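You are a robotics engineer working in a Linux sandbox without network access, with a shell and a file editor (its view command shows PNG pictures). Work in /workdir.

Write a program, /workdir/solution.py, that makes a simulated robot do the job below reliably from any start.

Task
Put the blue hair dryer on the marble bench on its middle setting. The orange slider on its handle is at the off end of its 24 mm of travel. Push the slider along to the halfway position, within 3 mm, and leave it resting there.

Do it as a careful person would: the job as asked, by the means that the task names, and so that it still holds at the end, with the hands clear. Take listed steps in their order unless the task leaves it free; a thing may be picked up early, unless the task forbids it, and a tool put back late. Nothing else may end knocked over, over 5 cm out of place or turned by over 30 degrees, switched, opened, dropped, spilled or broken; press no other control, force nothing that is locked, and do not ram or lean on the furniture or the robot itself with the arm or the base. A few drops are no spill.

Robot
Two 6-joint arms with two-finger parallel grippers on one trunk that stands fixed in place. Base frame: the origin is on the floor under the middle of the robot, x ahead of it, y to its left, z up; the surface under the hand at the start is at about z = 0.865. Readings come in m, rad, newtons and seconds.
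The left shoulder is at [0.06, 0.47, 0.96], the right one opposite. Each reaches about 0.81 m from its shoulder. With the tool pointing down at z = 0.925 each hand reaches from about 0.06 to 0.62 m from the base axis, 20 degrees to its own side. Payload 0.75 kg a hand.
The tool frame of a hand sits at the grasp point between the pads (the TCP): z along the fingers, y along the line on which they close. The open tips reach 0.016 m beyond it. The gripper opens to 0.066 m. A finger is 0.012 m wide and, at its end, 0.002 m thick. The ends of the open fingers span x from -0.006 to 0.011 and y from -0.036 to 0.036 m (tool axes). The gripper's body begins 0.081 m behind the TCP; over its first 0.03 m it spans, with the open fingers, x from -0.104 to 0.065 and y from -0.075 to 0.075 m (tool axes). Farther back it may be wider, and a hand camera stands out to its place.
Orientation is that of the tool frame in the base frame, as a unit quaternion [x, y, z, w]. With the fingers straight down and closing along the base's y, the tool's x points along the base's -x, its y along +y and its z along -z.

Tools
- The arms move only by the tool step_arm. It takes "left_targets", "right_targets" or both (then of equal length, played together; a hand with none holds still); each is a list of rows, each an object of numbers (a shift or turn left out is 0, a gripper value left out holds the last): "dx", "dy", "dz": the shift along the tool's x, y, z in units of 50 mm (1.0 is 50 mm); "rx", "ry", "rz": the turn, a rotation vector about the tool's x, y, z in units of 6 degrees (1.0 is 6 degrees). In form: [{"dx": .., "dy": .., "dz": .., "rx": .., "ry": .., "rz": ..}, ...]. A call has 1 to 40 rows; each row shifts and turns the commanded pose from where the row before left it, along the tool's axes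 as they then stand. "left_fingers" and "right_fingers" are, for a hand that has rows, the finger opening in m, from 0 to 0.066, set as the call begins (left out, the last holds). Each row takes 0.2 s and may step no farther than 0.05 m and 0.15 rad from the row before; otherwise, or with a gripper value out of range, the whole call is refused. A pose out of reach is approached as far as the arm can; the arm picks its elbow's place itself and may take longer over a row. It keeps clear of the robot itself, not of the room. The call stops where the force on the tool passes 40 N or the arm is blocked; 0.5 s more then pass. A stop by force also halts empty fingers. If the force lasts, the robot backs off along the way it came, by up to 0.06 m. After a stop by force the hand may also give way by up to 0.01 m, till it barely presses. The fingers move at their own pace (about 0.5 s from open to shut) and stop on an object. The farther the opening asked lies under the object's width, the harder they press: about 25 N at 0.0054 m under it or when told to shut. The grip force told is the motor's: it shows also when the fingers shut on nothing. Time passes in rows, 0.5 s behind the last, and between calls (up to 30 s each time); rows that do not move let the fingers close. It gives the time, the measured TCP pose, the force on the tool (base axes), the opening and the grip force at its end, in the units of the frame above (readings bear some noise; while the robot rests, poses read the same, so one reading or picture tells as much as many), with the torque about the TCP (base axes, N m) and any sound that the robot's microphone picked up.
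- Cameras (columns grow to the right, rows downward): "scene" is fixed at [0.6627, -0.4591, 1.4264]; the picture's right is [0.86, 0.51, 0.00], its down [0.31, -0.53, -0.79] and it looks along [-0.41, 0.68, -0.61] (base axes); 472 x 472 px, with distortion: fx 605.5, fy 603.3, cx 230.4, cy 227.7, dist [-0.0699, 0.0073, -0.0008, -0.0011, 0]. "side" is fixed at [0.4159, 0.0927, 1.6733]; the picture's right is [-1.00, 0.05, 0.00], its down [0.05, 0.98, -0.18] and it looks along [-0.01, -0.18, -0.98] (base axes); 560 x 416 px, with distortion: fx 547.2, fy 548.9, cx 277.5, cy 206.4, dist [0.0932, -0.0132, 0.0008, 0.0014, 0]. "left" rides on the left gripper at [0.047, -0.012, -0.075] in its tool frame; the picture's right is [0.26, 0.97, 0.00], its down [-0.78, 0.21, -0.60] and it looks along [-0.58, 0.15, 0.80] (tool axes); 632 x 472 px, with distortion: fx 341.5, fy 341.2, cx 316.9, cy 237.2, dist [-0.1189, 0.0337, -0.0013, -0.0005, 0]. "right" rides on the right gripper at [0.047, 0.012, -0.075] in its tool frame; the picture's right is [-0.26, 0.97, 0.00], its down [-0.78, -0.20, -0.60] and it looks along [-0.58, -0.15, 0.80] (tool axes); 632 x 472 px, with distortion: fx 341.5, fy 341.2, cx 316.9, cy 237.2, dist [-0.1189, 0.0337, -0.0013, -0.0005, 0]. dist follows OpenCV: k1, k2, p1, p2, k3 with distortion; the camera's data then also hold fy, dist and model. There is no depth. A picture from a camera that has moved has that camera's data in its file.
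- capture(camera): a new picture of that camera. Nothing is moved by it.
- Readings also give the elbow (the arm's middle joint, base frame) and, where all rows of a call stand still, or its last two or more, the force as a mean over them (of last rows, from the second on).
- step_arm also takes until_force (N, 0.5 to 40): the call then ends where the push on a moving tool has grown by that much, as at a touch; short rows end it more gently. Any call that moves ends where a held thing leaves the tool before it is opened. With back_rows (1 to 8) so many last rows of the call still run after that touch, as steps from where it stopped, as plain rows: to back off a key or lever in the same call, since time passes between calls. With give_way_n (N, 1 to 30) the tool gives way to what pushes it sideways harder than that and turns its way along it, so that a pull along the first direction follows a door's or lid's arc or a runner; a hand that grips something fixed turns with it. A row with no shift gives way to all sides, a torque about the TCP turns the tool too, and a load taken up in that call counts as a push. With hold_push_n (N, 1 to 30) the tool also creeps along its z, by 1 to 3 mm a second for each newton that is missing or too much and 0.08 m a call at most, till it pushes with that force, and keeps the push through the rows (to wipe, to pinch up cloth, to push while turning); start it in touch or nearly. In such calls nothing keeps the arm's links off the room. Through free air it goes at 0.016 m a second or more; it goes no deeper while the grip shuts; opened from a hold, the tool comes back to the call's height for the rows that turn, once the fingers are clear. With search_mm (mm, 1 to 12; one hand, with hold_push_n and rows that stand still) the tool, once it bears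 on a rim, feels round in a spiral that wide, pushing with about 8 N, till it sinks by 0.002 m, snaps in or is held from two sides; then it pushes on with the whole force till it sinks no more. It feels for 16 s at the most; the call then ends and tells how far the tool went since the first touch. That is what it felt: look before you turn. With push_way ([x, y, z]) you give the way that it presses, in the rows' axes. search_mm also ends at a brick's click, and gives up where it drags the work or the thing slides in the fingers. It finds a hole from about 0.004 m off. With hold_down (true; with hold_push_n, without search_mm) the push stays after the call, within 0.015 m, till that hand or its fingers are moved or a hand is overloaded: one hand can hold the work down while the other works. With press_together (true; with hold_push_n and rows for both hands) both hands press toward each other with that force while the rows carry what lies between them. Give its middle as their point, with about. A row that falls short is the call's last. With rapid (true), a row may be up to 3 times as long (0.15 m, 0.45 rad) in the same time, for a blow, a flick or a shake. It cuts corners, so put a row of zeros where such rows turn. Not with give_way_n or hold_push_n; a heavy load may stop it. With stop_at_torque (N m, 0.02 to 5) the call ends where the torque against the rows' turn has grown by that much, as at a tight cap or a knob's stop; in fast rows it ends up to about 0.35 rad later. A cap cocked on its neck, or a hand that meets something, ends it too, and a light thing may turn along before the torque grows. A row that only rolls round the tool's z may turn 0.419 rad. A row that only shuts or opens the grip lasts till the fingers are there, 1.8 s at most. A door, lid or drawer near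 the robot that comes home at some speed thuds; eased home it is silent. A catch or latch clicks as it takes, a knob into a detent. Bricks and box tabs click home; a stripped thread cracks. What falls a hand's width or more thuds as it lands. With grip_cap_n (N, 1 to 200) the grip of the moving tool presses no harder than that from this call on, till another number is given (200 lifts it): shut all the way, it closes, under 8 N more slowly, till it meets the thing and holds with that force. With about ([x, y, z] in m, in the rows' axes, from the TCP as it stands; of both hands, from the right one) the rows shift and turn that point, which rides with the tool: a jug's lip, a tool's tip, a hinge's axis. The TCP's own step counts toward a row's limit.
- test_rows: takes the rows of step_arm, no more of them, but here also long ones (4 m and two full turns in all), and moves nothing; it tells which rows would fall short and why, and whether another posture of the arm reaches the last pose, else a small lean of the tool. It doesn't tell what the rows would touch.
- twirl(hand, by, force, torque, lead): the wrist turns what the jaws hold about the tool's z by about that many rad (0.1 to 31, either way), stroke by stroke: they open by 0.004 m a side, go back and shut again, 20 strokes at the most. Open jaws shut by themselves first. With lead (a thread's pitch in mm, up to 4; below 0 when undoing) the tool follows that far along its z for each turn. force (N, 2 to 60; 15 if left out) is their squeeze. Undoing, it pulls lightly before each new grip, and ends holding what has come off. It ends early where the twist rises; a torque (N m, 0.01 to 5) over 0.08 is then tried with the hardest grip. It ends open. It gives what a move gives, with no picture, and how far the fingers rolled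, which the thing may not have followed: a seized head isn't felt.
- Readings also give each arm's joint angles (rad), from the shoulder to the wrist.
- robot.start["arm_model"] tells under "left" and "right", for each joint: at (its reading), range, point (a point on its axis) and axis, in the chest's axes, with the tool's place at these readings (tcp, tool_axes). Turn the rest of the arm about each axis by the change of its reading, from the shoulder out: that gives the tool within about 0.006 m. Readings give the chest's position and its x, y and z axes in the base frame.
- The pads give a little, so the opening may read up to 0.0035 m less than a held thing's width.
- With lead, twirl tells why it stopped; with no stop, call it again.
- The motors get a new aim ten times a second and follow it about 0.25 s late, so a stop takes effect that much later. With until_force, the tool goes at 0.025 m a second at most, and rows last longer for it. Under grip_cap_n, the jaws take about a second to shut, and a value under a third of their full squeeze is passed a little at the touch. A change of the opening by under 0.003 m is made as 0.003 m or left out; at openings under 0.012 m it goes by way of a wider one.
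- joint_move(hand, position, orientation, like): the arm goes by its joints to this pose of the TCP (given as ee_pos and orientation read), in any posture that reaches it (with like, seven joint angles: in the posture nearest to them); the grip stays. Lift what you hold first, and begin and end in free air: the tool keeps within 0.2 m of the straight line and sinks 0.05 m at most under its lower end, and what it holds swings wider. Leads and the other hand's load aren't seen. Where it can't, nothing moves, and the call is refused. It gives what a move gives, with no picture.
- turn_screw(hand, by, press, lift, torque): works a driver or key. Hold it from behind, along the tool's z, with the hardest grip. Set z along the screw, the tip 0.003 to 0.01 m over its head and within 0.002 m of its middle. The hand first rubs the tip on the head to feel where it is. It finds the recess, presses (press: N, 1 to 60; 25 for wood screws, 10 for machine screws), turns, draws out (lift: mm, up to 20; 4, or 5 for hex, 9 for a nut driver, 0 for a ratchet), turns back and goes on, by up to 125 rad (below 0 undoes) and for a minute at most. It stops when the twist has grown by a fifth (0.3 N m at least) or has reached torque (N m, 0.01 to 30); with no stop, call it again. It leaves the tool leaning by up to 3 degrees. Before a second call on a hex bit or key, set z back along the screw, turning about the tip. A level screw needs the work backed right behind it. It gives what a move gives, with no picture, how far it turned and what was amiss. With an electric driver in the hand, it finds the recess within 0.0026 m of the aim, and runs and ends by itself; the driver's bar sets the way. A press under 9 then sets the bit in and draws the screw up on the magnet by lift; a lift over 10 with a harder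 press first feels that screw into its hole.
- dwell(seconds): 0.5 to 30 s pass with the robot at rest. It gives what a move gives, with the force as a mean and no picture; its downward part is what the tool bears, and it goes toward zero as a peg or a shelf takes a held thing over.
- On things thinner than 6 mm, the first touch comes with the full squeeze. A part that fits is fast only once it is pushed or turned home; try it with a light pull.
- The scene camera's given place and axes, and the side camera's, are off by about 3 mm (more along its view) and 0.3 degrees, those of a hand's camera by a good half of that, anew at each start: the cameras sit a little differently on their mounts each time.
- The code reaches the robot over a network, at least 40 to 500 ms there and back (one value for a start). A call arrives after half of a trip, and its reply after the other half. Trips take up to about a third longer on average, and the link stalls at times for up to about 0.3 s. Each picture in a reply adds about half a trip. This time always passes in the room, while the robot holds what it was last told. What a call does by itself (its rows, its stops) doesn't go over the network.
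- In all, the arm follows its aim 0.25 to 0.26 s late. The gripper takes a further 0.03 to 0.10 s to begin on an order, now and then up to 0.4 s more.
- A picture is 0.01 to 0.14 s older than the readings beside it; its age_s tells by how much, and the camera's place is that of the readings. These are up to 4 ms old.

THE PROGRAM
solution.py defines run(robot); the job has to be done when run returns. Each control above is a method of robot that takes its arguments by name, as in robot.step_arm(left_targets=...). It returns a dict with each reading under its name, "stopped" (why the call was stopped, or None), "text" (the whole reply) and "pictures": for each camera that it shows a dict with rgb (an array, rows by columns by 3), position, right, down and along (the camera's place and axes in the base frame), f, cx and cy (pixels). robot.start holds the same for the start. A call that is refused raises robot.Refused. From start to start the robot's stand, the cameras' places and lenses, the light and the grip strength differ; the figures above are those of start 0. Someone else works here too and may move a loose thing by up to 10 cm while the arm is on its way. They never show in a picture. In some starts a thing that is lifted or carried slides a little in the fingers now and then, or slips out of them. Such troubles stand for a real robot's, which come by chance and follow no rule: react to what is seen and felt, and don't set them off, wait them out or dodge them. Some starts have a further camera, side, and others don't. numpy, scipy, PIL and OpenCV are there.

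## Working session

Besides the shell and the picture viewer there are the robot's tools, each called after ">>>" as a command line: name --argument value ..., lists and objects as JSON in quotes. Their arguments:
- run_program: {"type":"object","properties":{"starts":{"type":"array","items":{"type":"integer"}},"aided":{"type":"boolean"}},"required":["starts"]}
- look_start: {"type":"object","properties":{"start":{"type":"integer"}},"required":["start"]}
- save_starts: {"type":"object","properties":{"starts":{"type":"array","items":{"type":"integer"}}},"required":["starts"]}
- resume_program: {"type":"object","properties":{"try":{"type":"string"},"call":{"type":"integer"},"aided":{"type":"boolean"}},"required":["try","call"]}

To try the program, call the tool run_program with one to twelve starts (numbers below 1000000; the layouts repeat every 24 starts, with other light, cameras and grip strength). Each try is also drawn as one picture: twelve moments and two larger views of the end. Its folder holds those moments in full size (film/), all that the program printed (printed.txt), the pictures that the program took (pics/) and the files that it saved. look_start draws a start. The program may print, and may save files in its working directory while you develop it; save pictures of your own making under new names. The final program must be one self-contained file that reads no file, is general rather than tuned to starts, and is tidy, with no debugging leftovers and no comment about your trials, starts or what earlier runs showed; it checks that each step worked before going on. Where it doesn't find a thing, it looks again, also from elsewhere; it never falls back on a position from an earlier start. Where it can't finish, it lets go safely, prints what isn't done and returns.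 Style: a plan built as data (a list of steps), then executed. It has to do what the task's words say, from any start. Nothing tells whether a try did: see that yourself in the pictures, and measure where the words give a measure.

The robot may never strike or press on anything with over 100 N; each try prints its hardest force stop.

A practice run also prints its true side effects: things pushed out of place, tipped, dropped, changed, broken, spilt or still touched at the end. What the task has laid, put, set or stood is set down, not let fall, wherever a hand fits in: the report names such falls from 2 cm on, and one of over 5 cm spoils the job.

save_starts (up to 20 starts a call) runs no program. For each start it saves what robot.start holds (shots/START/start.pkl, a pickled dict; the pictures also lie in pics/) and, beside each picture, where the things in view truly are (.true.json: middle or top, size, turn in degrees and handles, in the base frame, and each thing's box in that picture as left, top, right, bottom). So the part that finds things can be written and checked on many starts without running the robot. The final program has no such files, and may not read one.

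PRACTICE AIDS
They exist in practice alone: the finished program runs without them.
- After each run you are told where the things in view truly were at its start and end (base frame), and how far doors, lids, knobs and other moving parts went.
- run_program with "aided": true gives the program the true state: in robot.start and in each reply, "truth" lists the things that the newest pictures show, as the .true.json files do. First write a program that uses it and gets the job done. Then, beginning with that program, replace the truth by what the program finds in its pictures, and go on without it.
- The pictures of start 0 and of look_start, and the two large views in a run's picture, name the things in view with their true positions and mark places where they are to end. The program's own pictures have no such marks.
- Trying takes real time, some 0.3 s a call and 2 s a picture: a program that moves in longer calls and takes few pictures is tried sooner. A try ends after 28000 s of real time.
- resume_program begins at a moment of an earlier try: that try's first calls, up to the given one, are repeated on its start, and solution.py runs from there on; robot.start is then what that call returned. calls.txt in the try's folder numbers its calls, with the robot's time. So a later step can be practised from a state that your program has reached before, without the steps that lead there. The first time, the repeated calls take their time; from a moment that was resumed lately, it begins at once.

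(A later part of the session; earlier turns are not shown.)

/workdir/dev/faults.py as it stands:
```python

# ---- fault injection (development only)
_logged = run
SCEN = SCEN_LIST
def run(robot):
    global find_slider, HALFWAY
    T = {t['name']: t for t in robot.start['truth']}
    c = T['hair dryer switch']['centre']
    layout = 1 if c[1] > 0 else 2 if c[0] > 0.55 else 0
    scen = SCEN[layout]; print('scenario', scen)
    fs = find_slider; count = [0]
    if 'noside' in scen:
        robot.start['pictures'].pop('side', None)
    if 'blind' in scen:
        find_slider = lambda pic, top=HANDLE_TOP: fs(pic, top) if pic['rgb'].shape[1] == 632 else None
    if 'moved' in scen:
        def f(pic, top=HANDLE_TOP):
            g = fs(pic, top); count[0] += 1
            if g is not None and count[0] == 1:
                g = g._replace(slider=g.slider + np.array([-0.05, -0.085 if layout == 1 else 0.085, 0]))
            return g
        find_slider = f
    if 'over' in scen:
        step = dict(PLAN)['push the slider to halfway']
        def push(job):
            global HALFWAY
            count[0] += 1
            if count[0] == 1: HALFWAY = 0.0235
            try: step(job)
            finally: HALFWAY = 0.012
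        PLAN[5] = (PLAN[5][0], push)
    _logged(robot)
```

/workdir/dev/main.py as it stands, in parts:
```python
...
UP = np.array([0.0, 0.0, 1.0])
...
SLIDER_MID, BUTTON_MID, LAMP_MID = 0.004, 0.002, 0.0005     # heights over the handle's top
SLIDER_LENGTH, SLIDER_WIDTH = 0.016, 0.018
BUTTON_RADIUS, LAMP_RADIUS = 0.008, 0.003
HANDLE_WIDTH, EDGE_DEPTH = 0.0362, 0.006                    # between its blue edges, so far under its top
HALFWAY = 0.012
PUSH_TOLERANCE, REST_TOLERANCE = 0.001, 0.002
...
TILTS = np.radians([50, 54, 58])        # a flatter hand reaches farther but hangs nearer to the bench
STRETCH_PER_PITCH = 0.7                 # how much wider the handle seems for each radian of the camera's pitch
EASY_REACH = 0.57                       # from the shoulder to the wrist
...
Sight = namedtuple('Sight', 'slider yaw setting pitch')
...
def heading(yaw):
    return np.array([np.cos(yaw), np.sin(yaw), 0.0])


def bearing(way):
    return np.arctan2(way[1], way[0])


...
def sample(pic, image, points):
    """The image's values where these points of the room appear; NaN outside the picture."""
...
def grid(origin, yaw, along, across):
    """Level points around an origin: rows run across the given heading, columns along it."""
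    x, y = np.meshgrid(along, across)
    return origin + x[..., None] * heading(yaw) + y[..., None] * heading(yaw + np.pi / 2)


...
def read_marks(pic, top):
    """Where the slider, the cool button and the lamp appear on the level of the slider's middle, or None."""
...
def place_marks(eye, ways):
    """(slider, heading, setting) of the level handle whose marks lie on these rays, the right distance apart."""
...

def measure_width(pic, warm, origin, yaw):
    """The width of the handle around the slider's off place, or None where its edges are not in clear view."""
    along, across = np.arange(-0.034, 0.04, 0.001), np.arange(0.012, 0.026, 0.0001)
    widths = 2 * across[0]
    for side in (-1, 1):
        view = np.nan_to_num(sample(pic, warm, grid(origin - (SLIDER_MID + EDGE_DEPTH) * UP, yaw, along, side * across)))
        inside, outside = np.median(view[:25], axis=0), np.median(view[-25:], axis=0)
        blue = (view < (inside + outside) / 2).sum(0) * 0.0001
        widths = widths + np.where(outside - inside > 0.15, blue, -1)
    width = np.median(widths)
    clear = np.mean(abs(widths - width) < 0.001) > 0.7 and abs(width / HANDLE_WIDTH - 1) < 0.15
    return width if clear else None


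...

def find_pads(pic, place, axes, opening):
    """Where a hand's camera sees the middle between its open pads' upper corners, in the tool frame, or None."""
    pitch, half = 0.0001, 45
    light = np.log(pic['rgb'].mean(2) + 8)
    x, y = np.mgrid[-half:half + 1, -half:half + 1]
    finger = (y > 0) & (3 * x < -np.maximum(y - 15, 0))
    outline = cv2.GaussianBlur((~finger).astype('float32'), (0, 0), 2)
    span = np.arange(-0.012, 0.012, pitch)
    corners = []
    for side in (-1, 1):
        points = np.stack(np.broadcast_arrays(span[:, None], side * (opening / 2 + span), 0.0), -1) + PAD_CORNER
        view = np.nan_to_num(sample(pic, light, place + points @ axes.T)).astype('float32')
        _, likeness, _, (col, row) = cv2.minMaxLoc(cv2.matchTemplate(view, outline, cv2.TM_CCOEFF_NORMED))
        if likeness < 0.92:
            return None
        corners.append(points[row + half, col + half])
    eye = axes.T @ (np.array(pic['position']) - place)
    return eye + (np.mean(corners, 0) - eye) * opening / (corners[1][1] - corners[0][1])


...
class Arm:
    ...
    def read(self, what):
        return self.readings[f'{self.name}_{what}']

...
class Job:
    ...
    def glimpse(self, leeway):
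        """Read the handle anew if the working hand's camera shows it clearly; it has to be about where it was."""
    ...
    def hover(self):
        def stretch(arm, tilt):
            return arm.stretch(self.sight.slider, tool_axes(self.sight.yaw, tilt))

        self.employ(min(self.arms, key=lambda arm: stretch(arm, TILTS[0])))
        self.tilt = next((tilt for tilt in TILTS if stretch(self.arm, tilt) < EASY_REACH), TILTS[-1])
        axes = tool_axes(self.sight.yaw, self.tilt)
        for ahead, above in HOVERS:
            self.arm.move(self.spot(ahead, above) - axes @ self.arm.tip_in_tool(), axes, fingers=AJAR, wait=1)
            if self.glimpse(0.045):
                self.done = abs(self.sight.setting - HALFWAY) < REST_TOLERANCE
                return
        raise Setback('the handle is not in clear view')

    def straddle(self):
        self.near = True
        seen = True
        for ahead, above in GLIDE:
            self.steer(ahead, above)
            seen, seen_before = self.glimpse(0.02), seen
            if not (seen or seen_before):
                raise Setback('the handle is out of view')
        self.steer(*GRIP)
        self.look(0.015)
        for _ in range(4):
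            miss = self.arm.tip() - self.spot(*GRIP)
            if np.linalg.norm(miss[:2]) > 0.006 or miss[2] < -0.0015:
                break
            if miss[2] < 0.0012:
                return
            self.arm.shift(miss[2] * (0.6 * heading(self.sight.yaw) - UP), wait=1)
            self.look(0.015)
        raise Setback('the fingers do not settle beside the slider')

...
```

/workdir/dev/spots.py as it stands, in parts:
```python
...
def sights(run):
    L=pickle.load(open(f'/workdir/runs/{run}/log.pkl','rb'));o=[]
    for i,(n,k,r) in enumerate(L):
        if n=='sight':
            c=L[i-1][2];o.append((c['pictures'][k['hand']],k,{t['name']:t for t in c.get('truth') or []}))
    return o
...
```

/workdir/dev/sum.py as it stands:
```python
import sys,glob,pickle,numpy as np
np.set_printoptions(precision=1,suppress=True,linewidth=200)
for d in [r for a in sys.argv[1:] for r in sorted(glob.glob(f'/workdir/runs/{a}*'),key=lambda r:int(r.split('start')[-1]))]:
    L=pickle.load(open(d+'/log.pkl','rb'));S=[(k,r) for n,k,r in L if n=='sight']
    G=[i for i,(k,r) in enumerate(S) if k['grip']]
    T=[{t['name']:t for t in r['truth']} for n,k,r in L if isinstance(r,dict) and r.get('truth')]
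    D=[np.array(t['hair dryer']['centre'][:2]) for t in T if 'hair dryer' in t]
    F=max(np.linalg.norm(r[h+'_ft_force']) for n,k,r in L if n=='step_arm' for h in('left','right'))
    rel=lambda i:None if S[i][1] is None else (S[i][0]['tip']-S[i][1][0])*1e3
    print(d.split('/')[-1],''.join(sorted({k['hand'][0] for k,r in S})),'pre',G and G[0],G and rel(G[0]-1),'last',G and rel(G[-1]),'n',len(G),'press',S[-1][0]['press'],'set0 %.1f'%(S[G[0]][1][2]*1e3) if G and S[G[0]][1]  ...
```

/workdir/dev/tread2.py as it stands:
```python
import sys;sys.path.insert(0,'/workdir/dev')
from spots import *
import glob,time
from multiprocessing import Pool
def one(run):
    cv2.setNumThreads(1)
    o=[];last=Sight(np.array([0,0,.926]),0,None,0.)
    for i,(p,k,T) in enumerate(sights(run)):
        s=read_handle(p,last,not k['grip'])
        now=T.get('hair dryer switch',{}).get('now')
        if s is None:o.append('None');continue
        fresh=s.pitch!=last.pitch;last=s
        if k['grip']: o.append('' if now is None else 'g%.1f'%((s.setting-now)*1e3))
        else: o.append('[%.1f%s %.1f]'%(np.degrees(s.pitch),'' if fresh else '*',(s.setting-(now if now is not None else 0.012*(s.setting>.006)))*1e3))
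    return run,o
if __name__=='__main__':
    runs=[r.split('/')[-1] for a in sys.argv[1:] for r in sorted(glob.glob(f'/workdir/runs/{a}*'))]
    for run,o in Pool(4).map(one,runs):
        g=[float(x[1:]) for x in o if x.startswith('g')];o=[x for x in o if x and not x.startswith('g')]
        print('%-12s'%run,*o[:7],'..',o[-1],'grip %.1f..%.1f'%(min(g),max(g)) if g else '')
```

```bash
cd /workdir; python - <<'EOF'
p='dev/main.py'; s=open(p).read()
def rep(a,b):
    global s
    assert s.count(a)==1,a
    s=s.replace(a,b)
rep("""HANDLE_WIDTH, EDGE_DEPTH = 0.0362, 0.006                    # between its blue edges, so far under its top
""","")
rep("""SLIDER_LENGTH, SLIDER_WIDTH = 0.016, 0.018
""","""SLIDER_LENGTH, SLIDER_WIDTH = 0.016, 0.018
SLIDER_EDGE = 0.003                                         # the height of its rounded edges over its middle
""")
rep("STRETCH_PER_PITCH = 0.7                 # how much wider the handle seems for each radian of the camera's pitch","STRETCH_PER_PITCH = 0.75                # how much wider the slider seems for each radian of the camera's pitch")
a=s.index("def measure_width("); b=s.index("def find_pads(")
s=s[:a]+'''def measure_width(pic, slider, yaw):
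    """The slider's width between the steepest changes from blue to orange, or None where that is far off."""
    across = np.arange(-0.014, 0.014, 0.00005)
    orange = pic['rgb'][..., 0].astype(float) - pic['rgb'][..., 2]
    points = grid(slider + SLIDER_EDGE * UP, yaw, np.linspace(-0.003, 0.003, 21), across)
    rise = np.gradient(ndimage.gaussian_filter1d(sample(pic, orange, points).mean(1), 4))
    first, second = (np.average(across, weights=np.maximum(slope - slope.max() / 2, 1e-9)) for slope in (rise, -rise))
    return second - first if abs((second - first) / SLIDER_WIDTH - 1) < 0.15 else None


def read_handle(pic, last, level):
    """A close look at the handle, given the last one; or None.

    The camera truly points some degrees higher or lower than it reads, which stretches the ruler from the lamp to
    the button. With level, that pitch is found anew: it is the one that gives the slider its true width.
    """
    marks = read_marks(pic, last.slider[2] - SLIDER_MID)
    if marks is None:
        return None
    eye = np.array(pic['position'], float)
    across = heading(bearing(marks[1] - marks[2]) + np.pi / 2)
    pitch = last.pitch
    for _ in range(4):
        turn = Rotation.from_rotvec(pitch * across)
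        slider, yaw, setting = place_marks(eye, turn.apply(marks - eye))
        levelled = dict(pic, **{axis: turn.apply(pic[axis]) for axis in ('right', 'down', 'along')})
        width = measure_width(levelled, slider, yaw) if level else None
        if width is None:
            break
        pitch += (1 - width / SLIDER_WIDTH) / STRETCH_PER_PITCH
    if not -0.003 < setting < 2 * HALFWAY + 0.003:
        return None
    return Sight(eye + turn.inv().apply(slider - eye), yaw, setting, pitch)


'''+s[b:]
open(p,'w').write(s)
EOF
python dev/tread2.py 006 009 010 011 012 013_start14 013_start16 014 2>&1 | grep -v "^ \|Traceback\|Error" | tail -45
```

```text
(no output)
```

```bash
cd /workdir; python dev/tread2.py 010 011 012 013_start14 013_start16 014 2>&1 | tail -45
```

```text
010_start11  [-1.1 0.2] [-0.8 0.3] [-0.8 0.3] [-0.9 0.1] [-0.8 0.1] [-2.5 -0.3] .. [-2.5 -0.3] grip 0.1..0.2
010_start2   [-2.7 -0.2] [-1.6 0.2] [-1.5 0.1] [-1.2 0.1] [-1.0 -0.0] [-3.5 -0.8] .. [-3.5 -0.8] grip 0.2..0.4
010_start3   [2.4 -0.0] [3.2 0.1] [2.9 0.0] [3.0 -0.1] [3.6 0.1] [3.2 -0.1] [3.2 -0.1] .. [2.4 -0.4] grip -0.2..-0.0
010_start4   [-1.5 -0.1] [-0.7 0.2] [-1.0 0.0] [-0.6 0.0] [-0.4 0.0] [-2.8 -0.5] .. [-2.8 -0.5] grip -0.1..0.1
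010_start5   [-0.5 -0.2] [0.3 0.1] [0.5 0.2] [0.6 0.1] [1.0 0.1] [-0.4 -0.6] .. [-0.4 -0.6] grip 0.0..0.3
010_start6   [-0.8 0.1] [-0.6 0.1] [-0.9 0.1] [-0.6 0.0] [-0.4 0.0] [-2.4 -0.5] .. [-2.4 -0.5] grip 0.0..0.1
010_start7   [0.4 -0.0] [0.7 0.1] [0.4 -0.0] [0.9 0.0] [1.2 0.0] [-1.5 -0.7] .. [-1.5 -0.7] grip -0.1..0.1
010_start8   [-1.0 0.0] [-0.3 0.2] [-0.4 0.2] [0.2 0.3] [0.6 0.3] [-2.4 -0.7] .. [-2.4 -0.7] grip 0.3..0.4
011_start100 [-1.5 -0.1] [-0.8 0.2] [-1.1 0.1] [-1.4 -0.1] [-0.6 -0.0] [-2.5 -0.6] .. [-2.5 -0.6] 
011_start101 [-0.2 -0.0] [0.8 0.2] [0.8 0.3] [0.7 0.3] [1.4 0.3] [0.1 -0.3] .. [0.1 -0.3] 
011_start102 [-1.1 -0.0] [-0.8 0.1] [-1.6 -0.2] [-1.1 -0.1] [-1.1* -0.1] [-1.1* -0.1] [-3.5 -0.8] .. [-3.5 -0.8] 
011_start103 [0.4 0.1] [1.0 0.1] [0.1 -0.1] [0.2 -0.2] [1.0 -0.2] [-0.9 -0.5] .. [-0.9 -0.5] 
011_start104 [-2.0 -0.1] [-1.3 -0.0] [-1.3 -0.1] [-0.4 0.3] [-0.4 0.0] [-3.8 -0.9] .. [-3.8 -0.9] 
011_start105 [-1.2 0.3] [-1.1 0.3] [-1.9 0.1] [-1.6 0.1] [-1.4 0.0] [-2.7 -0.4] .. [-2.7 -0.4] 
011_start106 [-2.5 -0.3] [-1.1 0.1] [-1.0 0.2] [-0.9 0.0] [-0.6 -0.0] [-2.1 -0.3] [-0.8 0.2] .. [-2.0 -0.4] 
011_start107 [-2.0 0.1] [-0.9 0.4] [-1.1 0.4] [-0.8 0.4] [-0.7 0.2] [-2.9 -0.5] .. [-2.9 -0.5] 
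011_start108 [0.5 0.0] [1.0 0.2] [0.5 0.0] [0.4 -0.0] [1.0 0.1] [-0.4 -0.4] .. [-0.4 -0.4] 
011_start109 [-2.1 0.0] [-1.2 0.4] [-1.3 0.2] [-0.9 0.3] [-0.8 0.1] [-2.5 -0.5] .. [-2.5 -0.5] 
012_start12  [-1.2 -0.4] [-0.2 -0.1] [-0.3 -0.2] [0.1 1.3] [0.1* -0.2] [-2.7 -1.0] .. [-2.7 -1.0] grip -0.4..-0.2
012_start13  [-10.7 -2.9] None None None None None None .. None 
012_start14  [0.9 0.0] [1.8 0.1] [1.8 0.1] [2.0 0.0] [2.1 0.0] [0.1 -0.1] [2.0 0.2] .. [1.4 -0.2] grip -0.2..0.2
013_start14  [0.9 0.0] [2.0 0.2] [1.9 0.1] [1.4 -0.1] [2.2 -0.0] [0.6 -0.1] [0.5 -0.1] .. [2.3 0.2] grip 0.0..0.3
013_start16  [-1.4 0.1] [-1.0 0.4] [-1.5 0.1] [-1.3 0.1] [-1.0 0.1] [-2.1 0.0] .. [-2.1 0.0] grip 0.0..0.2
014_start15  [-2.2 -0.1] [-1.4 0.1] [-1.5 -0.0] [-2.1 -0.3] [-0.8 0.1] [0.2 0.2] [-3.2 -0.5] .. [-3.2 -0.5] grip 0.1..0.3
014_start17  [-1.7 -0.1] [-1.7 0.1] [-1.1 0.3] [-1.1 0.3] [-1.1 0.2] [-0.7 0.0] [-2.1 -0.2] .. [-2.1 -0.2] grip -0.3..0.4
014_start18  [0.5 -0.6] [1.8 -0.5] [1.9 -0.4] [2.1 -0.4] [1.8 -0.7] [3.0 -0.3] [1.3 -0.6] .. [1.3 -0.6] grip -0.7..-0.2
014_start19  [-2.0 -0.1] [-1.4 0.1] [-0.6 0.4] [-1.0 0.2] [-0.6 0.2] [0.2 0.4] [-1.1 0.0] .. [-1.1 0.0] grip 0.4..0.5
014_start20  [-1.0 -0.3] [-0.2 -0.2] [0.4 0.0] [0.3 -0.0] [0.5 0.1] [1.1 0.1] [1.1 0.1] .. [-0.3 -0.1] grip -0.5..0.1
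014_start21  [-1.0 -0.0] [-0.3 0.1] [-0.8 -0.1] [-0.9 -0.2] [0.2 0.1] [0.4 0.1] [-1.8 -0.4] .. [-1.8 -0.4] grip 0.0..0.2
014_start22  [-6.9 -0.2] [-6.5 0.1] [-5.6 0.3] [-5.6 0.2] [-5.3 0.1] [-5.0 0.1] [-6.8 -0.1] .. [-5.1 -0.1] 
014_start23  [-1.2 0.2] [-1.1 0.3] [-1.1 0.4] [-1.1 0.5] [-0.7 0.4] [-0.8 0.3] [-1.7 0.2] .. [-1.7 0.2] grip 0.4..0.5
```

```bash
cd /workdir; cat > dev/dbg2.py <<'EOF'
import sys;sys.path.insert(0,'/workdir/dev')
from spots import *
import main
np.set_printoptions(precision=0,suppress=True,linewidth=220)
ims=[]
for run,i in(('011_start102',3),('011_start102',4),('012_start12',3),('012_start12',4)):
    p,k,T=sights(run)[i];last=Sight(np.array([0,0,k['top']+.004]),0,None,0.)
    m=read_marks(p,k['top']);eye=np.array(p['position']);sl,yaw,se=place_marks(eye,m-eye)
    o=p['rgb'][...,0].astype(float)-p['rgb'][...,2]
    print(run,i,se,measure_width(p,sl,yaw));print(sample(p,o,grid(sl+SLIDER_EDGE*UP,yaw,np.linspace(-.003,.003,21),np.arange(-.014,.0141,.001))).mean(1))
    ims.append(p['rgb'][:330,150:480,::-1])
cv2.imwrite('/workdir/z.png',np.hstack(ims))
EOF
python dev/dbg2.py
```

```text
011_start102 3 0.00023419389807309912 0.01824060119245251
[-26. -25. -24. -23. -22.  -4.  61.  75.  75.  78.  80.  79.  79.  78.  79.  78.  78.  78.  79.  80.  81.  82.  90.  89. -11. -43. -47. -48. -24.]
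011_start102 4 0.000157169863099188 0.01675589098316402
[-25. -24. -23. -21. -20.  -7.  48.  64.  69.  76.  78.  77.  77.  76.  75.  75.  75.  75.  75.  74.  74.  73.  72.  61. -20. -43. -49. -48. -15.]
012_start12 3 2.0711657468707595e-05 0.015899367120155026
[-34. -32. -31. -29. -26. -15.  39.  56.  58.  61.  62.  61.  60.  60.  59.  59.  59.  58.  59.  58.  58.  61.  70.  58. -38. -56. -60. -53. -20.]
012_start12 4 -0.00022975672057203023 None
[-32. -30. -30. -28. -26. -17.  31.  48.  51.  55.  56.  57.  56.  55.  55.  54.  54.  53.  53.  52.  53.  54.  54.  34. -40. -53. -59. -60. -27.]
```

View /workdir/z.png

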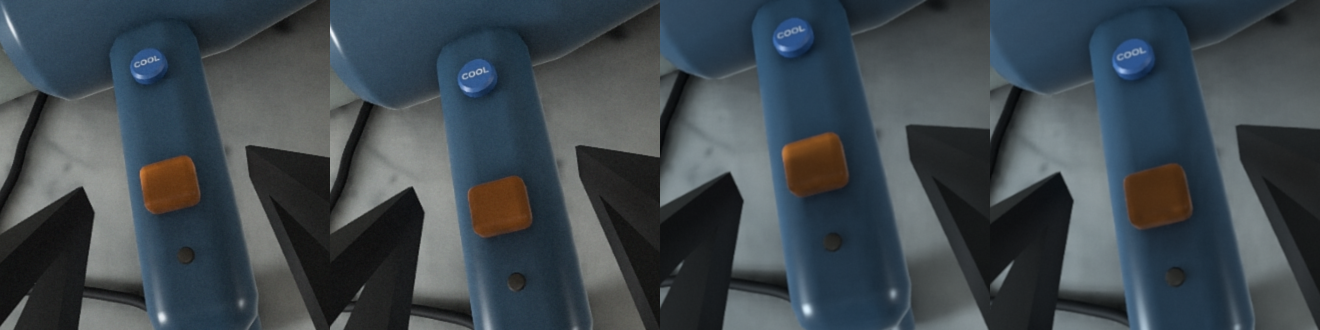

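```bash
cd /workdir; python - <<'EOF'
p='dev/main.py'; s=open(p).read()
a=s.index("def measure_width("); b=s.index("def read_handle(")
s=s[:a]+'''def measure_width(pic, slider, yaw):
    """The slider's width between the steepest changes from orange to blue, or None where that is far off."""
    out = np.arange(0.005, 0.013, 0.00005)
    orange = pic['rgb'][..., 0].astype(float) - pic['rgb'][..., 2]
    width = 0.0
    for side in (-1, 1):
        points = grid(slider + SLIDER_EDGE * UP, yaw, np.linspace(-0.003, 0.003, 21), side * out)
        fall = -np.gradient(ndimage.gaussian_filter1d(sample(pic, orange, points).mean(1), 4))
        width += np.average(out, weights=np.maximum(fall - fall.max() / 2, 1e-9))
    return width if abs(width / SLIDER_WIDTH - 1) < 0.15 else None


'''+s[b:]
open(p,'w').write(s)
EOF
cat > dev/side.py <<'EOF'
import sys;sys.path.insert(0,'/workdir/dev')
from spots import *
import glob
from multiprocessing import Pool
def one(run):
    cv2.setNumThreads(1);o=[]
    for i,(p,k,T) in enumerate(sights(run)):
        if k['grip']:continue
        s=read_handle(p,Sight(np.array([0,0,k['top']+.004]),0,None,0.),True)
        if s is None or s.pitch==0:continue
        d=np.array(p['position'])-s.slider
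        o.append((np.degrees(s.pitch),abs(d@heading(s.yaw+np.pi/2))*1e3,d[2]*1e3,-d@heading(s.yaw)*1e3,s.setting*1e3))
    return run,np.array(o)
if __name__=='__main__':
    runs=[r.split('/')[-1] for a in sys.argv[1:] for r in sorted(glob.glob(f'/workdir/runs/{a}*'))]
    R=Pool(4).map(one,runs);pickle.dump(R,open('/workdir/dev/side.pkl','wb'))
    A=[]
    for r,o in R:
        o=o[o[:,4]<6]; near=o[o[:,2]<115]
        if len(near):o[:,0]-=np.median(near[:,0]);A+=list(o)
    A=np.array(A)
    for lo,hi in((0,115),(115,140),(140,250)):
        for a,b in((0,4),(4,8),(8,11),(11,13),(13,16),(16,20),(20,26),(26,35),(35,200)):
            m=(A[:,2]>=lo)&(A[:,2]<hi)&(A[:,1]>=a)&(A[:,1]<b)
            if m.any():print('h',lo,'off',a,b,'n',m.sum(),'dpitch %.2f sd %.2f'%(A[m,0].mean(),A[m,0].std()),'set %.2f'%A[m,4].mean())
EOF
python dev/side.py 010 011 012 013 014
```

```text
h 0 off 4 8 n 2 dpitch -0.18 sd 0.18 set 0.30
h 0 off 8 11 n 20 dpitch 0.08 sd 0.25 set 0.14
h 0 off 11 13 n 37 dpitch 0.06 sd 0.38 set 0.06
h 0 off 13 16 n 48 dpitch -0.04 sd 0.23 set 0.06
h 0 off 16 20 n 3 dpitch -0.25 sd 0.26 set -0.02
h 115 off 0 4 n 2 dpitch -0.81 sd 0.27 set 0.10
h 115 off 4 8 n 4 dpitch 0.01 sd 0.27 set 0.39
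h 115 off 8 11 n 21 dpitch -0.16 sd 0.40 set 0.15
h 115 off 11 13 n 8 dpitch -0.54 sd 0.65 set 0.01
h 115 off 13 16 n 4 dpitch 0.01 sd 0.23 set 0.21
h 115 off 35 200 n 1 dpitch -9.41 sd 0.00 set -2.93
h 140 off 0 4 n 3 dpitch -0.20 sd 0.09 set 0.09
h 140 off 4 8 n 10 dpitch -0.81 sd 0.73 set -0.03
h 140 off 8 11 n 7 dpitch -1.04 sd 0.42 set -0.16
h 140 off 11 13 n 9 dpitch -0.72 sd 0.32 set 0.08
h 140 off 13 16 n 6 dpitch -1.03 sd 0.36 set -0.15
h 140 off 16 20 n 6 dpitch -0.92 sd 0.51 set -0.08
h 140 off 20 26 n 6 dpitch -1.42 sd 0.33 set -0.21
```

```bash
cd /workdir; python - <<'EOF'
p='dev/main.py'; s=open(p).read()
def rep(a,b):
    global s
    assert s.count(a)==1,a
    s=s.replace(a,b)
rep('''    """The slider's width between the steepest changes from orange to blue, or None where that is far off."""
''','''    """The slider's width between the steepest changes from orange to blue; None from so far aside that a flank shows."""
    if abs((pic['position'] - slider) @ heading(yaw + np.pi / 2)) > 0.028:
        return None
''')
rep("self.glimpse(0.045)","self.glimpse(0.07)")
rep("self.glimpse(0.02)","self.glimpse(0.03)")
rep("miss[2] < -0.0015","miss[2] < -0.002")
open(p,'w').write(s)
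EOF
python dev/tread2.py 011_start102 012 014_start22;  cat dev/main.py dev/tail.py > solution.py; sed "s/SCEN_LIST/['noside', 'noside', 'noside']/" dev/faults.py >> solution.py
```

```text
011_start102 [-1.1 -0.0] [-0.8 0.1] [-1.6 -0.2] [-1.1 -0.1] [-0.7 -0.0] [-0.6 0.0] [-3.5 -0.8] .. [-3.5 -0.8] 
012_start12  [-1.2 -0.4] [-0.2 -0.1] [-0.3 -0.2] [0.1 0.0] [0.8 0.0] [-2.5 -1.0] .. [-2.5 -1.0] grip -0.2..-0.0
012_start13  [0.0* 0.3] [-2.2 0.0] [-1.4 0.3] [-1.3 0.2] [-1.4 0.2] [-1.1 0.1] [-2.3 -0.3] .. [-2.3 -0.3] grip 0.1..0.3
012_start14  [0.9 0.0] [1.8 0.1] [1.8 0.1] [2.0 0.0] [2.1 0.0] [0.1 -0.1] [2.0 0.2] .. [1.4 -0.2] grip -0.2..0.2
014_start22  [-6.9 -0.2] [-6.5 0.1] [-5.6 0.3] [-5.6 0.2] [-5.3 0.1] [-5.0 0.1] [-6.8 -0.1] .. [-5.1 -0.1] 
```

>>> run_program --starts '[22,24,25,26,27,28]' --aided true

```text
start 22: the program ran to its end; ended at 53 s after 35 calls; force stops 0; side effects: none; picture: runs/015_start22/film.png
truly, at the start (base frame, m): hair dryer switch middle [0.523, 0.025, 0.926], slid to 0.0 (shut 0.0, open 0.024); hair dryer cool button middle [0.574, 0.025, 0.924], slid to -0.0 (shut 0.0, open 0.003); hot towel cabinet switch middle [0.628, 0.125, 0.93], turned to -0.0 degrees (shut 0.0, open 18.0); hair straightener switch middle [0.539, -0.287, 0.903], turned to -0.0 degrees (shut 0.0, open 18.0); hot towel cabinet door middle [0.64, 0.289, 0.974], turned to 0.0 degrees (shut 0.0, open 105.0); white flannel middle [0.556, 0.347, 0.868], its own corners [[0.478, 0.431, 0.868], [0.473, 0.274, 0.869], [0.63, 0.267, 0.87], [0.635, 0.423, 0.869]], 100% lying open; hair dryer middle [0.573, -0.01, 0.907], turned -90.0 degrees; hair straightener middle [0.54, -0.395, 0.882], turned -90.0 degrees
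truly, at the end (base frame, m): hair dryer switch middle [0.535, 0.024, 0.926], slid to 0.012 (shut 0.0, open 0.024); hair dryer cool button middle [0.574, 0.025, 0.924], slid to -0.0 (shut 0.0, open 0.003); hot towel cabinet switch middle [0.628, 0.125, 0.93], turned to -0.0 degrees (shut 0.0, open 18.0); hair dryer middle [0.573, -0.01, 0.907], turned -90.0 degrees; hair straightener switch middle [0.539, -0.287, 0.903], turned to -0.0 degrees (shut 0.0, open 18.0); hot towel cabinet door middle [0.64, 0.289, 0.974], turned to 0.0 degrees (shut 0.0, open 105.0); hair straightener middle [0.54, -0.395, 0.882], turned -90.0 degrees; hair straightener jaw middle [0.54, -0.445, 0.905], turned to -0.0 degrees (shut 0.0, open 10.0); white flannel middle [0.556, 0.347, 0.868], its own corners [[0.478, 0.431, 0.868], [0.473, 0.274, 0.869], [0.63, 0.267, 0.87], [0.635, 0.423, 0.869]], 100% lying open; hair dryer cord middle [0.758, 0.031, 0.888]; hot towel cabinet middle [0.761, 0.26, 0.97], turned -90.0 degrees; heated roller middle [0.772, -0.046, 0.939], turned -90.0 degrees; hair tools drawer middle [0.42, -0.45, 0.712], slid to 0.0 (shut 0.0, open 0.368); wax disc middle [0.655, -0.35, 0.886], turned -90.0 degrees; heated roller middle [0.772, -0.088, 0.939], turned -10.0 degrees; wax disc middle [0.655, -0.35, 0.872], turned -90.0 degrees
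truly, parts that move: hair dryer switch slides from 0 (shut) to 24 (open) mm: 0 at the start, 0 to 12 on the way, 12 at the end; hair dryer cool button slides from 0 (shut) to 3 (open) mm: -0 at the start, -0 to -0 on the way, -0 at the end; hot towel cabinet switch turns from 0 (shut) to 18 (open) degrees: -0 at the start, -0 to -0 on the way, -0 at the end; hair straightener switch turns from 0 (shut) to 18 (open) degrees: -0 at the start, -0 to -0 on the way, -0 at the end; hot towel cabinet door turns from 0 (shut) to 105 (open) degrees: 0 at the start, 0 to 0 on the way, 0 at the end; hair straightener jaw turns from 0 (shut) to 10 (open) degrees: -0 at the start, -0 to -0 on the way, -0 at the end; hair tools drawer slides from 0 (shut) to 368 (open) mm: 0 at the start, 0 to 0 on the way, 0 at the end; heated roller set switch turns from 0 (shut) to 18 (open) degrees: -0 at the start, -0 to -0 on the way, -0 at the end
scenario noside
The slider rests at 11.7 mm of its 24 mm: the middle setting.

start 24: the program ran to its end; ended at 40 s after 35 calls; force stops 0; side effects: none; picture: runs/015_start24/film.png
truly, at the start (base frame, m): hair dryer switch middle [0.523, -0.025, 0.926], slid to 0.0 (shut 0.0, open 0.024); hair dryer cool button middle [0.574, -0.025, 0.924], slid to -0.0 (shut 0.0, open 0.003); hot towel cabinet switch middle [0.628, 0.075, 0.93], turned to -0.0 degrees (shut 0.0, open 18.0); hair straightener switch middle [0.539, -0.337, 0.903], turned to -0.0 degrees (shut 0.0, open 18.0); hair dryer middle [0.573, -0.06, 0.907], turned -90.0 degrees; hot towel cabinet door middle [0.64, 0.239, 0.974], turned to 0.0 degrees (shut 0.0, open 105.0); white flannel middle [0.556, 0.297, 0.868], its own corners [[0.478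, 0.381, 0.868], [0.473, 0.224, 0.869], [0.63, 0.217, 0.87], [0.635, 0.373, 0.869]], 100% lying open; hair straightener middle [0.54, -0.445, 0.882], turned -90.0 degrees; heated roller set switch middle [0.719, -0.262, 0.909], turned to -0.0 degrees (shut 0.0, open 18.0); hair straightener jaw middle [0.54, -0.495, 0.905], turned to -0.0 degrees (shut 0.0, open 10.0); hot towel cabinet middle [0.761, 0.21, 0.97], turned -90.0 degrees; wax disc middle [0.655, -0.4, 0.886], turned -90.0 degrees; wax disc middle [0.655, -0.4, 0.872], turned -90.0 degrees
truly, at the end (base frame, m): hair dryer switch middle [0.534, -0.023, 0.926], slid to 0.012 (shut 0.0, open 0.024); hair dryer cool button middle [0.573, -0.023, 0.924], slid to -0.0 (shut 0.0, open 0.003); hair dryer middle [0.572, -0.058, 0.907], turned -90.0 degrees; hair straightener switch middle [0.539, -0.337, 0.903], turned to -0.0 degrees (shut 0.0, open 18.0); hot towel cabinet switch middle [0.628, 0.075, 0.93], turned to -0.0 degrees (shut 0.0, open 18.0); white flannel middle [0.556, 0.297, 0.868], its own corners [[0.478, 0.381, 0.868], [0.473, 0.224, 0.869], [0.63, 0.217, 0.87], [0.635, 0.373, 0.869]], 100% lying open; hair straightener middle [0.54, -0.445, 0.882], turned -90.0 degrees; hot towel cabinet door middle [0.64, 0.239, 0.974], turned to 0.0 degrees (shut 0.0, open 105.0); heated roller set switch middle [0.719, -0.262, 0.909], turned to -0.0 degrees (shut 0.0, open 18.0); heated roller middle [0.772, -0.096, 0.939], turned -90.0 degrees; heated roller middle [0.772, -0.138, 0.939], turned -10.0 degrees; heated roller middle [0.772, -0.18, 0.939], turned 70.0 degrees; hair dryer cord middle [0.758, -0.019, 0.888]; heated roller middle [0.772, -0.222, 0.939], turned 150.0 degrees; heated roller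 set lid middle [0.799, -0.18, 0.983], turned to -0.0 degrees (shut 0.0, open 98.0); wax disc middle [0.655, -0.4, 0.886], turned -90.0 degrees
truly, parts that move: hair dryer switch slides from 0 (shut) to 24 (open) mm: 0 at the start, 0 to 12 on the way, 12 at the end; hair dryer cool button slides from 0 (shut) to 3 (open) mm: -0 at the start, -0 to -0 on the way, -0 at the end; hot towel cabinet switch turns from 0 (shut) to 18 (open) degrees: -0 at the start, -0 to -0 on the way, -0 at the end; hair straightener switch turns from 0 (shut) to 18 (open) degrees: -0 at the start, -0 to -0 on the way, -0 at the end; hot towel cabinet door turns from 0 (shut) to 105 (open) degrees: 0 at the start, 0 to 0 on the way, 0 at the end; heated roller set switch turns from 0 (shut) to 18 (open) degrees: -0 at the start, -0 to -0 on the way, -0 at the end; hair straightener jaw turns from 0 (shut) to 10 (open) degrees: -0 at the start, -0 to -0 on the way, -0 at the end; heated roller set lid turns from 0 (shut) to 98 (open) degrees: -0 at the start, -0 to -0 on the way, -0 at the end
scenario noside
The slider rests at 11.9 mm of its 24 mm: the middle setting.

start 25: the program ran to its end; ended at 39 s after 35 calls; force stops 0; side effects: none; picture: runs/015_start25/film.png
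truly, at the start (base frame, m): hair dryer switch middle [0.523, 0.025, 0.926], slid to 0.0 (shut 0.0, open 0.024); hair straightener switch middle [0.539, -0.287, 0.903], turned to -0.0 degrees (shut 0.0, open 18.0); hair dryer cool button middle [0.574, 0.025, 0.924], slid to -0.0 (shut 0.0, open 0.003); hot towel cabinet switch middle [0.628, 0.125, 0.93], turned to -0.0 degrees (shut 0.0, open 18.0); hair dryer middle [0.573, -0.01, 0.907], turned -90.0 degrees; hot towel cabinet door middle [0.64, 0.289, 0.974], turned to 0.0 degrees (shut 0.0, open 105.0); hair straightener middle [0.54, -0.395, 0.882], turned -90.0 degrees; white flannel middle [0.556, 0.347, 0.868], its own corners [[0.478, 0.431, 0.868], [0.473, 0.274, 0.869], [0.63, 0.267, 0.87], [0.635, 0.423, 0.869]], 100% lying open; hair straightener jaw middle [0.54, -0.445, 0.905], turned to -0.0 degrees (shut 0.0, open 10.0); wax disc middle [0.655, -0.35, 0.886], turned -90.0 degrees; heated roller set switch middle [0.719, -0.212, 0.909], turned to -0.0 degrees (shut 0.0, open 18.0); wax disc middle [0.655, -0.35, 0.872], turned -90.0 degrees
truly, at the end (base frame, m): hair dryer switch middle [0.533, 0.026, 0.926], slid to 0.0119 (shut 0.0, open 0.024); hair dryer cool button middle [0.572, 0.026, 0.924], slid to -0.0 (shut 0.0, open 0.003); hot towel cabinet switch middle [0.628, 0.125, 0.93], turned to -0.0 degrees (shut 0.0, open 18.0); hair dryer middle [0.571, -0.009, 0.907], turned -90.0 degrees; hot towel cabinet door middle [0.64, 0.289, 0.974], turned to 0.0 degrees (shut 0.0, open 105.0); hair straightener switch middle [0.539, -0.287, 0.903], turned to -0.0 degrees (shut 0.0, open 18.0); hair straightener middle [0.54, -0.395, 0.882], turned -90.0 degrees; white flannel middle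 [0.556, 0.347, 0.868], its own corners [[0.478, 0.431, 0.868], [0.473, 0.274, 0.869], [0.63, 0.267, 0.87], [0.635, 0.423, 0.869]], 100% lying open; hair straightener jaw middle [0.54, -0.445, 0.905], turned to -0.0 degrees (shut 0.0, open 10.0); hot towel cabinet middle [0.761, 0.26, 0.97], turned -90.0 degrees; hair dryer cord middle [0.758, 0.031, 0.888]; heated roller middle [0.772, -0.046, 0.939], turned -90.0 degrees; hair tools drawer middle [0.42, -0.45, 0.712], slid to 0.0 (shut 0.0, open 0.368); wax disc middle [0.655, -0.35, 0.886], turned -90.0 degrees; heated roller middle [0.772, -0.088, 0.939], turned -10.0 degrees
truly, parts that move: hair dryer switch slides from 0 (shut) to 24 (open) mm: 0 at the start, 0 to 11.9 on the way, 11.9 at the end; hair straightener switch turns from 0 (shut) to 18 (open) degrees: -0 at the start, -0 to -0 on the way, -0 at the end; hair dryer cool button slides from 0 (shut) to 3 (open) mm: -0 at the start, -0 to -0 on the way, -0 at the end; hot towel cabinet switch turns from 0 (shut) to 18 (open) degrees: -0 at the start, -0 to -0 on the way, -0 at the end; hot towel cabinet door turns from 0 (shut) to 105 (open) degrees: 0 at the start, 0 to 0 on the way, 0 at the end; hair straightener jaw turns from 0 (shut) to 10 (open) degrees: -0 at the start, -0 to -0 on the way, -0 at the end; heated roller set switch turns from 0 (shut) to 18 (open) degrees: -0 at the start, -0 to -0 on the way, -0 at the end; heated roller set lid turns from 0 (shut) to 98 (open) degrees: -0 at the start, -0 to -0 on the way, -0 at the end
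scenario noside
The slider rests at 11.6 mm of its 24 mm: the middle setting.

start 26: the program ran to its end; ended at 49 s after 35 calls; force stops 0; side effects: none; picture: runs/015_start26/film.png
truly, at the start (base frame, m): hair dryer switch middle [0.573, -0.025, 0.926], slid to 0.0 (shut 0.0, open 0.024); hair dryer cool button middle [0.624, -0.025, 0.924], slid to -0.0 (shut 0.0, open 0.003); hair straightener switch middle [0.589, -0.337, 0.903], turned to -0.0 degrees (shut 0.0, open 18.0); white flannel middle [0.606, 0.297, 0.868], its own corners [[0.528, 0.381, 0.868], [0.523, 0.224, 0.869], [0.68, 0.217, 0.87], [0.685, 0.373, 0.869]], 100% lying open; hot towel cabinet switch middle [0.678, 0.075, 0.93], turned to -0.0 degrees (shut 0.0, open 18.0); hot towel cabinet door middle [0.69, 0.239, 0.974], turned to 0.0 degrees (shut 0.0, open 105.0); hair dryer middle [0.623, -0.06, 0.907], turned -90.0 degrees; hair straightener middle [0.59, -0.445, 0.882], turned -90.0 degrees; hair straightener jaw middle [0.59, -0.495, 0.905], turned to -0.0 degrees (shut 0.0, open 10.0)
truly, at the end (base frame, m): hair dryer switch middle [0.582, -0.026, 0.926], slid to 0.012 (shut 0.0, open 0.024); hair dryer cool button middle [0.622, -0.026, 0.924], slid to -0.0 (shut 0.0, open 0.003); hair dryer middle [0.62, -0.061, 0.907], turned -90.0 degrees; hair straightener switch middle [0.589, -0.337, 0.903], turned to -0.0 degrees (shut 0.0, open 18.0); hot towel cabinet switch middle [0.678, 0.075, 0.93], turned to -0.0 degrees (shut 0.0, open 18.0); white flannel middle [0.606, 0.297, 0.868], its own corners [[0.528, 0.381, 0.868], [0.523, 0.224, 0.869], [0.68, 0.217, 0.87], [0.685, 0.373, 0.869]], 100% lying open; hair straightener middle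 [0.59, -0.445, 0.882], turned -90.0 degrees; hot towel cabinet door middle [0.69, 0.239, 0.974], turned to 0.0 degrees (shut 0.0, open 105.0); heated roller set switch middle [0.769, -0.262, 0.909], turned to -0.0 degrees (shut 0.0, open 18.0); heated roller middle [0.822, -0.096, 0.939], turned -90.0 degrees
truly, parts that move: hair dryer switch slides from 0 (shut) to 24 (open) mm: 0 at the start, 0 to 12 on the way, 12 at the end; hair dryer cool button slides from 0 (shut) to 3 (open) mm: -0 at the start, -0 to -0 on the way, -0 at the end; hair straightener switch turns from 0 (shut) to 18 (open) degrees: -0 at the start, -0 to -0 on the way, -0 at the end; hot towel cabinet switch turns from 0 (shut) to 18 (open) degrees: -0 at the start, -0 to -0 on the way, -0 at the end; hot towel cabinet door turns from 0 (shut) to 105 (open) degrees: 0 at the start, 0 to 0 on the way, 0 at the end; hair straightener jaw turns from 0 (shut) to 10 (open) degrees: -0 at the start, -0 to -0 on the way, -0 at the end; heated roller set switch turns from 0 (shut) to 18 (open) degrees: -0 at the start, -0 to -0 on the way, -0 at the end; heated roller set lid turns from 0 (shut) to 98 (open) degrees: -0 at the start, -0 to -0 on the way, -0 at the end
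scenario noside
The slider rests at 12.0 mm of its 24 mm: the middle setting.

start 27: the program ran to its end; ended at 52 s after 35 calls; force stops 0; side effects: none; picture: runs/015_start27/film.png
truly, at the start (base frame, m): hair dryer switch middle [0.523, -0.025, 0.926], slid to 0.0 (shut 0.0, open 0.024); hair dryer cool button middle [0.574, -0.025, 0.924], slid to -0.0 (shut 0.0, open 0.003); hair dryer middle [0.573, -0.06, 0.907], turned -90.0 degrees; hair straightener switch middle [0.539, -0.337, 0.903], turned to -0.0 degrees (shut 0.0, open 18.0); hot towel cabinet switch middle [0.628, 0.075, 0.93], turned to -0.0 degrees (shut 0.0, open 18.0); white flannel middle [0.556, 0.297, 0.868], its own corners [[0.478, 0.381, 0.868], [0.473, 0.224, 0.869], [0.63, 0.216, 0.87], [0.635, 0.373, 0.869]], 100% lying open; hot towel cabinet door middle [0.64, 0.239, 0.974], turned to 0.0 degrees (shut 0.0, open 105.0)
truly, at the end (base frame, m): hair dryer switch middle [0.535, -0.022, 0.926], slid to 0.012 (shut 0.0, open 0.024); hair dryer cool button middle [0.574, -0.022, 0.924], slid to -0.0 (shut 0.0, open 0.003); hair dryer middle [0.572, -0.057, 0.907], turned -90.0 degrees; hair straightener switch middle [0.539, -0.337, 0.903], turned to -0.0 degrees (shut 0.0, open 18.0); hot towel cabinet switch middle [0.628, 0.075, 0.93], turned to -0.0 degrees (shut 0.0, open 18.0); white flannel middle [0.556, 0.297, 0.868], its own corners [[0.478, 0.381, 0.868], [0.473, 0.224, 0.869], [0.63, 0.216, 0.87], [0.635, 0.373, 0.869]], 100% lying open; hair straightener middle [0.54, -0.445, 0.882], turned -90.0 degrees; hot towel cabinet door middle [0.64, 0.239, 0.974], turned to 0.0 degrees (shut 0.0, open 105.0); heated roller set switch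 middle [0.719, -0.262, 0.909], turned to -0.0 degrees (shut 0.0, open 18.0); heated roller middle [0.772, -0.096, 0.939], turned -90.0 degrees; heated roller middle [0.772, -0.138, 0.939], turned -10.0 degrees; hair dryer cord middle [0.758, -0.018, 0.888]; heated roller set lid middle [0.799, -0.18, 0.983], turned to -0.0 degrees (shut 0.0, open 98.0); wax disc middle [0.655, -0.4, 0.886], turned -90.0 degrees; wax disc middle [0.655, -0.4, 0.872], turned -90.0 degrees; heated roller set middle [0.785, -0.18, 0.921], turned -90.0 degrees
truly, parts that move: hair dryer switch slides from 0 (shut) to 24 (open) mm: 0 at the start, 0 to 12 on the way, 12 at the end; hair dryer cool button slides from 0 (shut) to 3 (open) mm: -0 at the start, -0 to -0 on the way, -0 at the end; hair straightener switch turns from 0 (shut) to 18 (open) degrees: -0 at the start, -0 to -0 on the way, -0 at the end; hot towel cabinet switch turns from 0 (shut) to 18 (open) degrees: -0 at the start, -0 to -0 on the way, -0 at the end; hot towel cabinet door turns from 0 (shut) to 105 (open) degrees: 0 at the start, 0 to 0 on the way, 0 at the end; heated roller set switch turns from 0 (shut) to 18 (open) degrees: -0 at the start, -0 to -0 on the way, -0 at the end; heated roller set lid turns from 0 (shut) to 98 (open) degrees: -0 at the start, -0 to -0 on the way, -0 at the end
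scenario noside
The slider rests at 11.5 mm of its 24 mm: the middle setting.

start 28: the program ran to its end; ended at 51 s after 39 calls; force stops 0; side effects: none; picture: runs/015_start28/film.png
truly, at the start (base frame, m): hair dryer switch middle [0.523, 0.025, 0.926], slid to 0.0 (shut 0.0, open 0.024); hair dryer cool button middle [0.574, 0.025, 0.924], slid to -0.0 (shut 0.0, open 0.003); hot towel cabinet switch middle [0.628, 0.125, 0.93], turned to -0.0 degrees (shut 0.0, open 18.0); hot towel cabinet door middle [0.64, 0.289, 0.974], turned to 0.0 degrees (shut 0.0, open 105.0); hair straightener switch middle [0.539, -0.287, 0.903], turned to -0.0 degrees (shut 0.0, open 18.0); white flannel middle [0.556, 0.347, 0.868], its own corners [[0.478, 0.431, 0.868], [0.473, 0.274, 0.869], [0.63, 0.266, 0.87], [0.635, 0.423, 0.869]], 100% lying open; hair dryer middle [0.573, -0.01, 0.907], turned -90.0 degrees; hair straightener middle [0.54, -0.395, 0.882], turned -90.0 degrees
truly, at the end (base frame, m): hair dryer switch middle [0.533, 0.025, 0.926], slid to 0.0119 (shut 0.0, open 0.024); hair dryer cool button middle [0.572, 0.025, 0.924], slid to -0.0 (shut 0.0, open 0.003); hot towel cabinet switch middle [0.628, 0.125, 0.93], turned to -0.0 degrees (shut 0.0, open 18.0); hair dryer middle [0.571, -0.01, 0.907], turned -90.0 degrees; hair straightener switch middle [0.539, -0.287, 0.903], turned to -0.0 degrees (shut 0.0, open 18.0); hot towel cabinet door middle [0.64, 0.289, 0.974], turned to 0.0 degrees (shut 0.0, open 105.0); hair straightener middle [0.54, -0.395, 0.882], turned -90.0 degrees; hair straightener jaw middle [0.54, -0.445, 0.905], turned to -0.0 degrees (shut 0.0, open 10.0); white flannel middle [0.556,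 0.347, 0.868], its own corners [[0.478, 0.431, 0.868], [0.473, 0.274, 0.869], [0.63, 0.266, 0.87], [0.635, 0.423, 0.869]], 100% lying open; hot towel cabinet middle [0.761, 0.26, 0.97], turned -90.0 degrees; hair dryer cord middle [0.758, 0.031, 0.888]; heated roller middle [0.772, -0.046, 0.939], turned -90.0 degrees; hair tools drawer middle [0.419, -0.45, 0.712], slid to 0.0 (shut 0.0, open 0.368); wax disc middle [0.655, -0.35, 0.886], turned -90.0 degrees; wax disc middle [0.655, -0.35, 0.872], turned -90.0 degrees; heated roller middle [0.772, -0.088, 0.939], turned -10.0 degrees
truly, parts that move: hair dryer switch slides from 0 (shut) to 24 (open) mm: 0 at the start, 0 to 11.9 on the way, 11.9 at the end; hair dryer cool button slides from 0 (shut) to 3 (open) mm: -0 at the start, -0 to -0 on the way, -0 at the end; hot towel cabinet switch turns from 0 (shut) to 18 (open) degrees: -0 at the start, -0 to -0 on the way, -0 at the end; hot towel cabinet door turns from 0 (shut) to 105 (open) degrees: 0 at the start, 0 to 0 on the way, 0 at the end; hair straightener switch turns from 0 (shut) to 18 (open) degrees: -0 at the start, -0 to -0 on the way, -0 at the end; hair straightener jaw turns from 0 (shut) to 10 (open) degrees: -0 at the start, -0 to -0 on the way, -0 at the end; heated roller set switch turns from 0 (shut) to 18 (open) degrees: -0 at the start, -0 to -0 on the way, -0 at the end; heated roller set lid turns from 0 (shut) to 98 (open) degrees: -0 at the start, -0 to -0 on the way, -0 at the end
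scenario noside
The slider rests at 11.7 mm of its 24 mm: the middle setting.
```

```bash
cd /workdir; python dev/sum.py 015 | cut -c1-170; cp dev/main.py dev/main_v3.py; cat dev/main.py dev/tail.py > solution.py
```

```text
015_start22 l pre 6 [0.4 0.8 0.4] last [ 0.9 -1.6  0.2] n 6 press 0 set0 0.7 none 0 Fmax 31 grip 25 dryer [0. 0.] NOSIDE
015_start24 r pre 6 [1.9 1.4 0.6] last [ 2.2 -0.5  0.2] n 6 press 0 set0 1.3 none 0 Fmax 29 grip 31 dryer [-1.  2.] NOSIDE
015_start25 l pre 7 [ 2.8 -1.5  0.4] last [ 2.4 -1.6  1. ] n 5 press 0 set0 1.1 none 0 Fmax 31 grip 34 dryer [-2.  1.] NOSIDE
015_start26 r pre 6 [ 1.4  0.5 -0.1] last [1.4 0.8 0.1] n 6 press 0 set0 3.5 none 0 Fmax 31 grip 34 dryer [-3. -1.] NOSIDE
015_start27 r pre 6 [ 0.6 -0.8  0.6] last [ 1.  -0.3  0.7] n 6 press 0 set0 0.2 none 0 Fmax 32 grip 26 dryer [-1.  3.] NOSIDE
015_start28 l pre 7 [ 2.8 -0.1  0.8] last [ 2.8 -2.   0.6] n 7 press 0 set0 1.8 none 0 Fmax 24 grip 34 dryer [-2.  0.] NOSIDE
```

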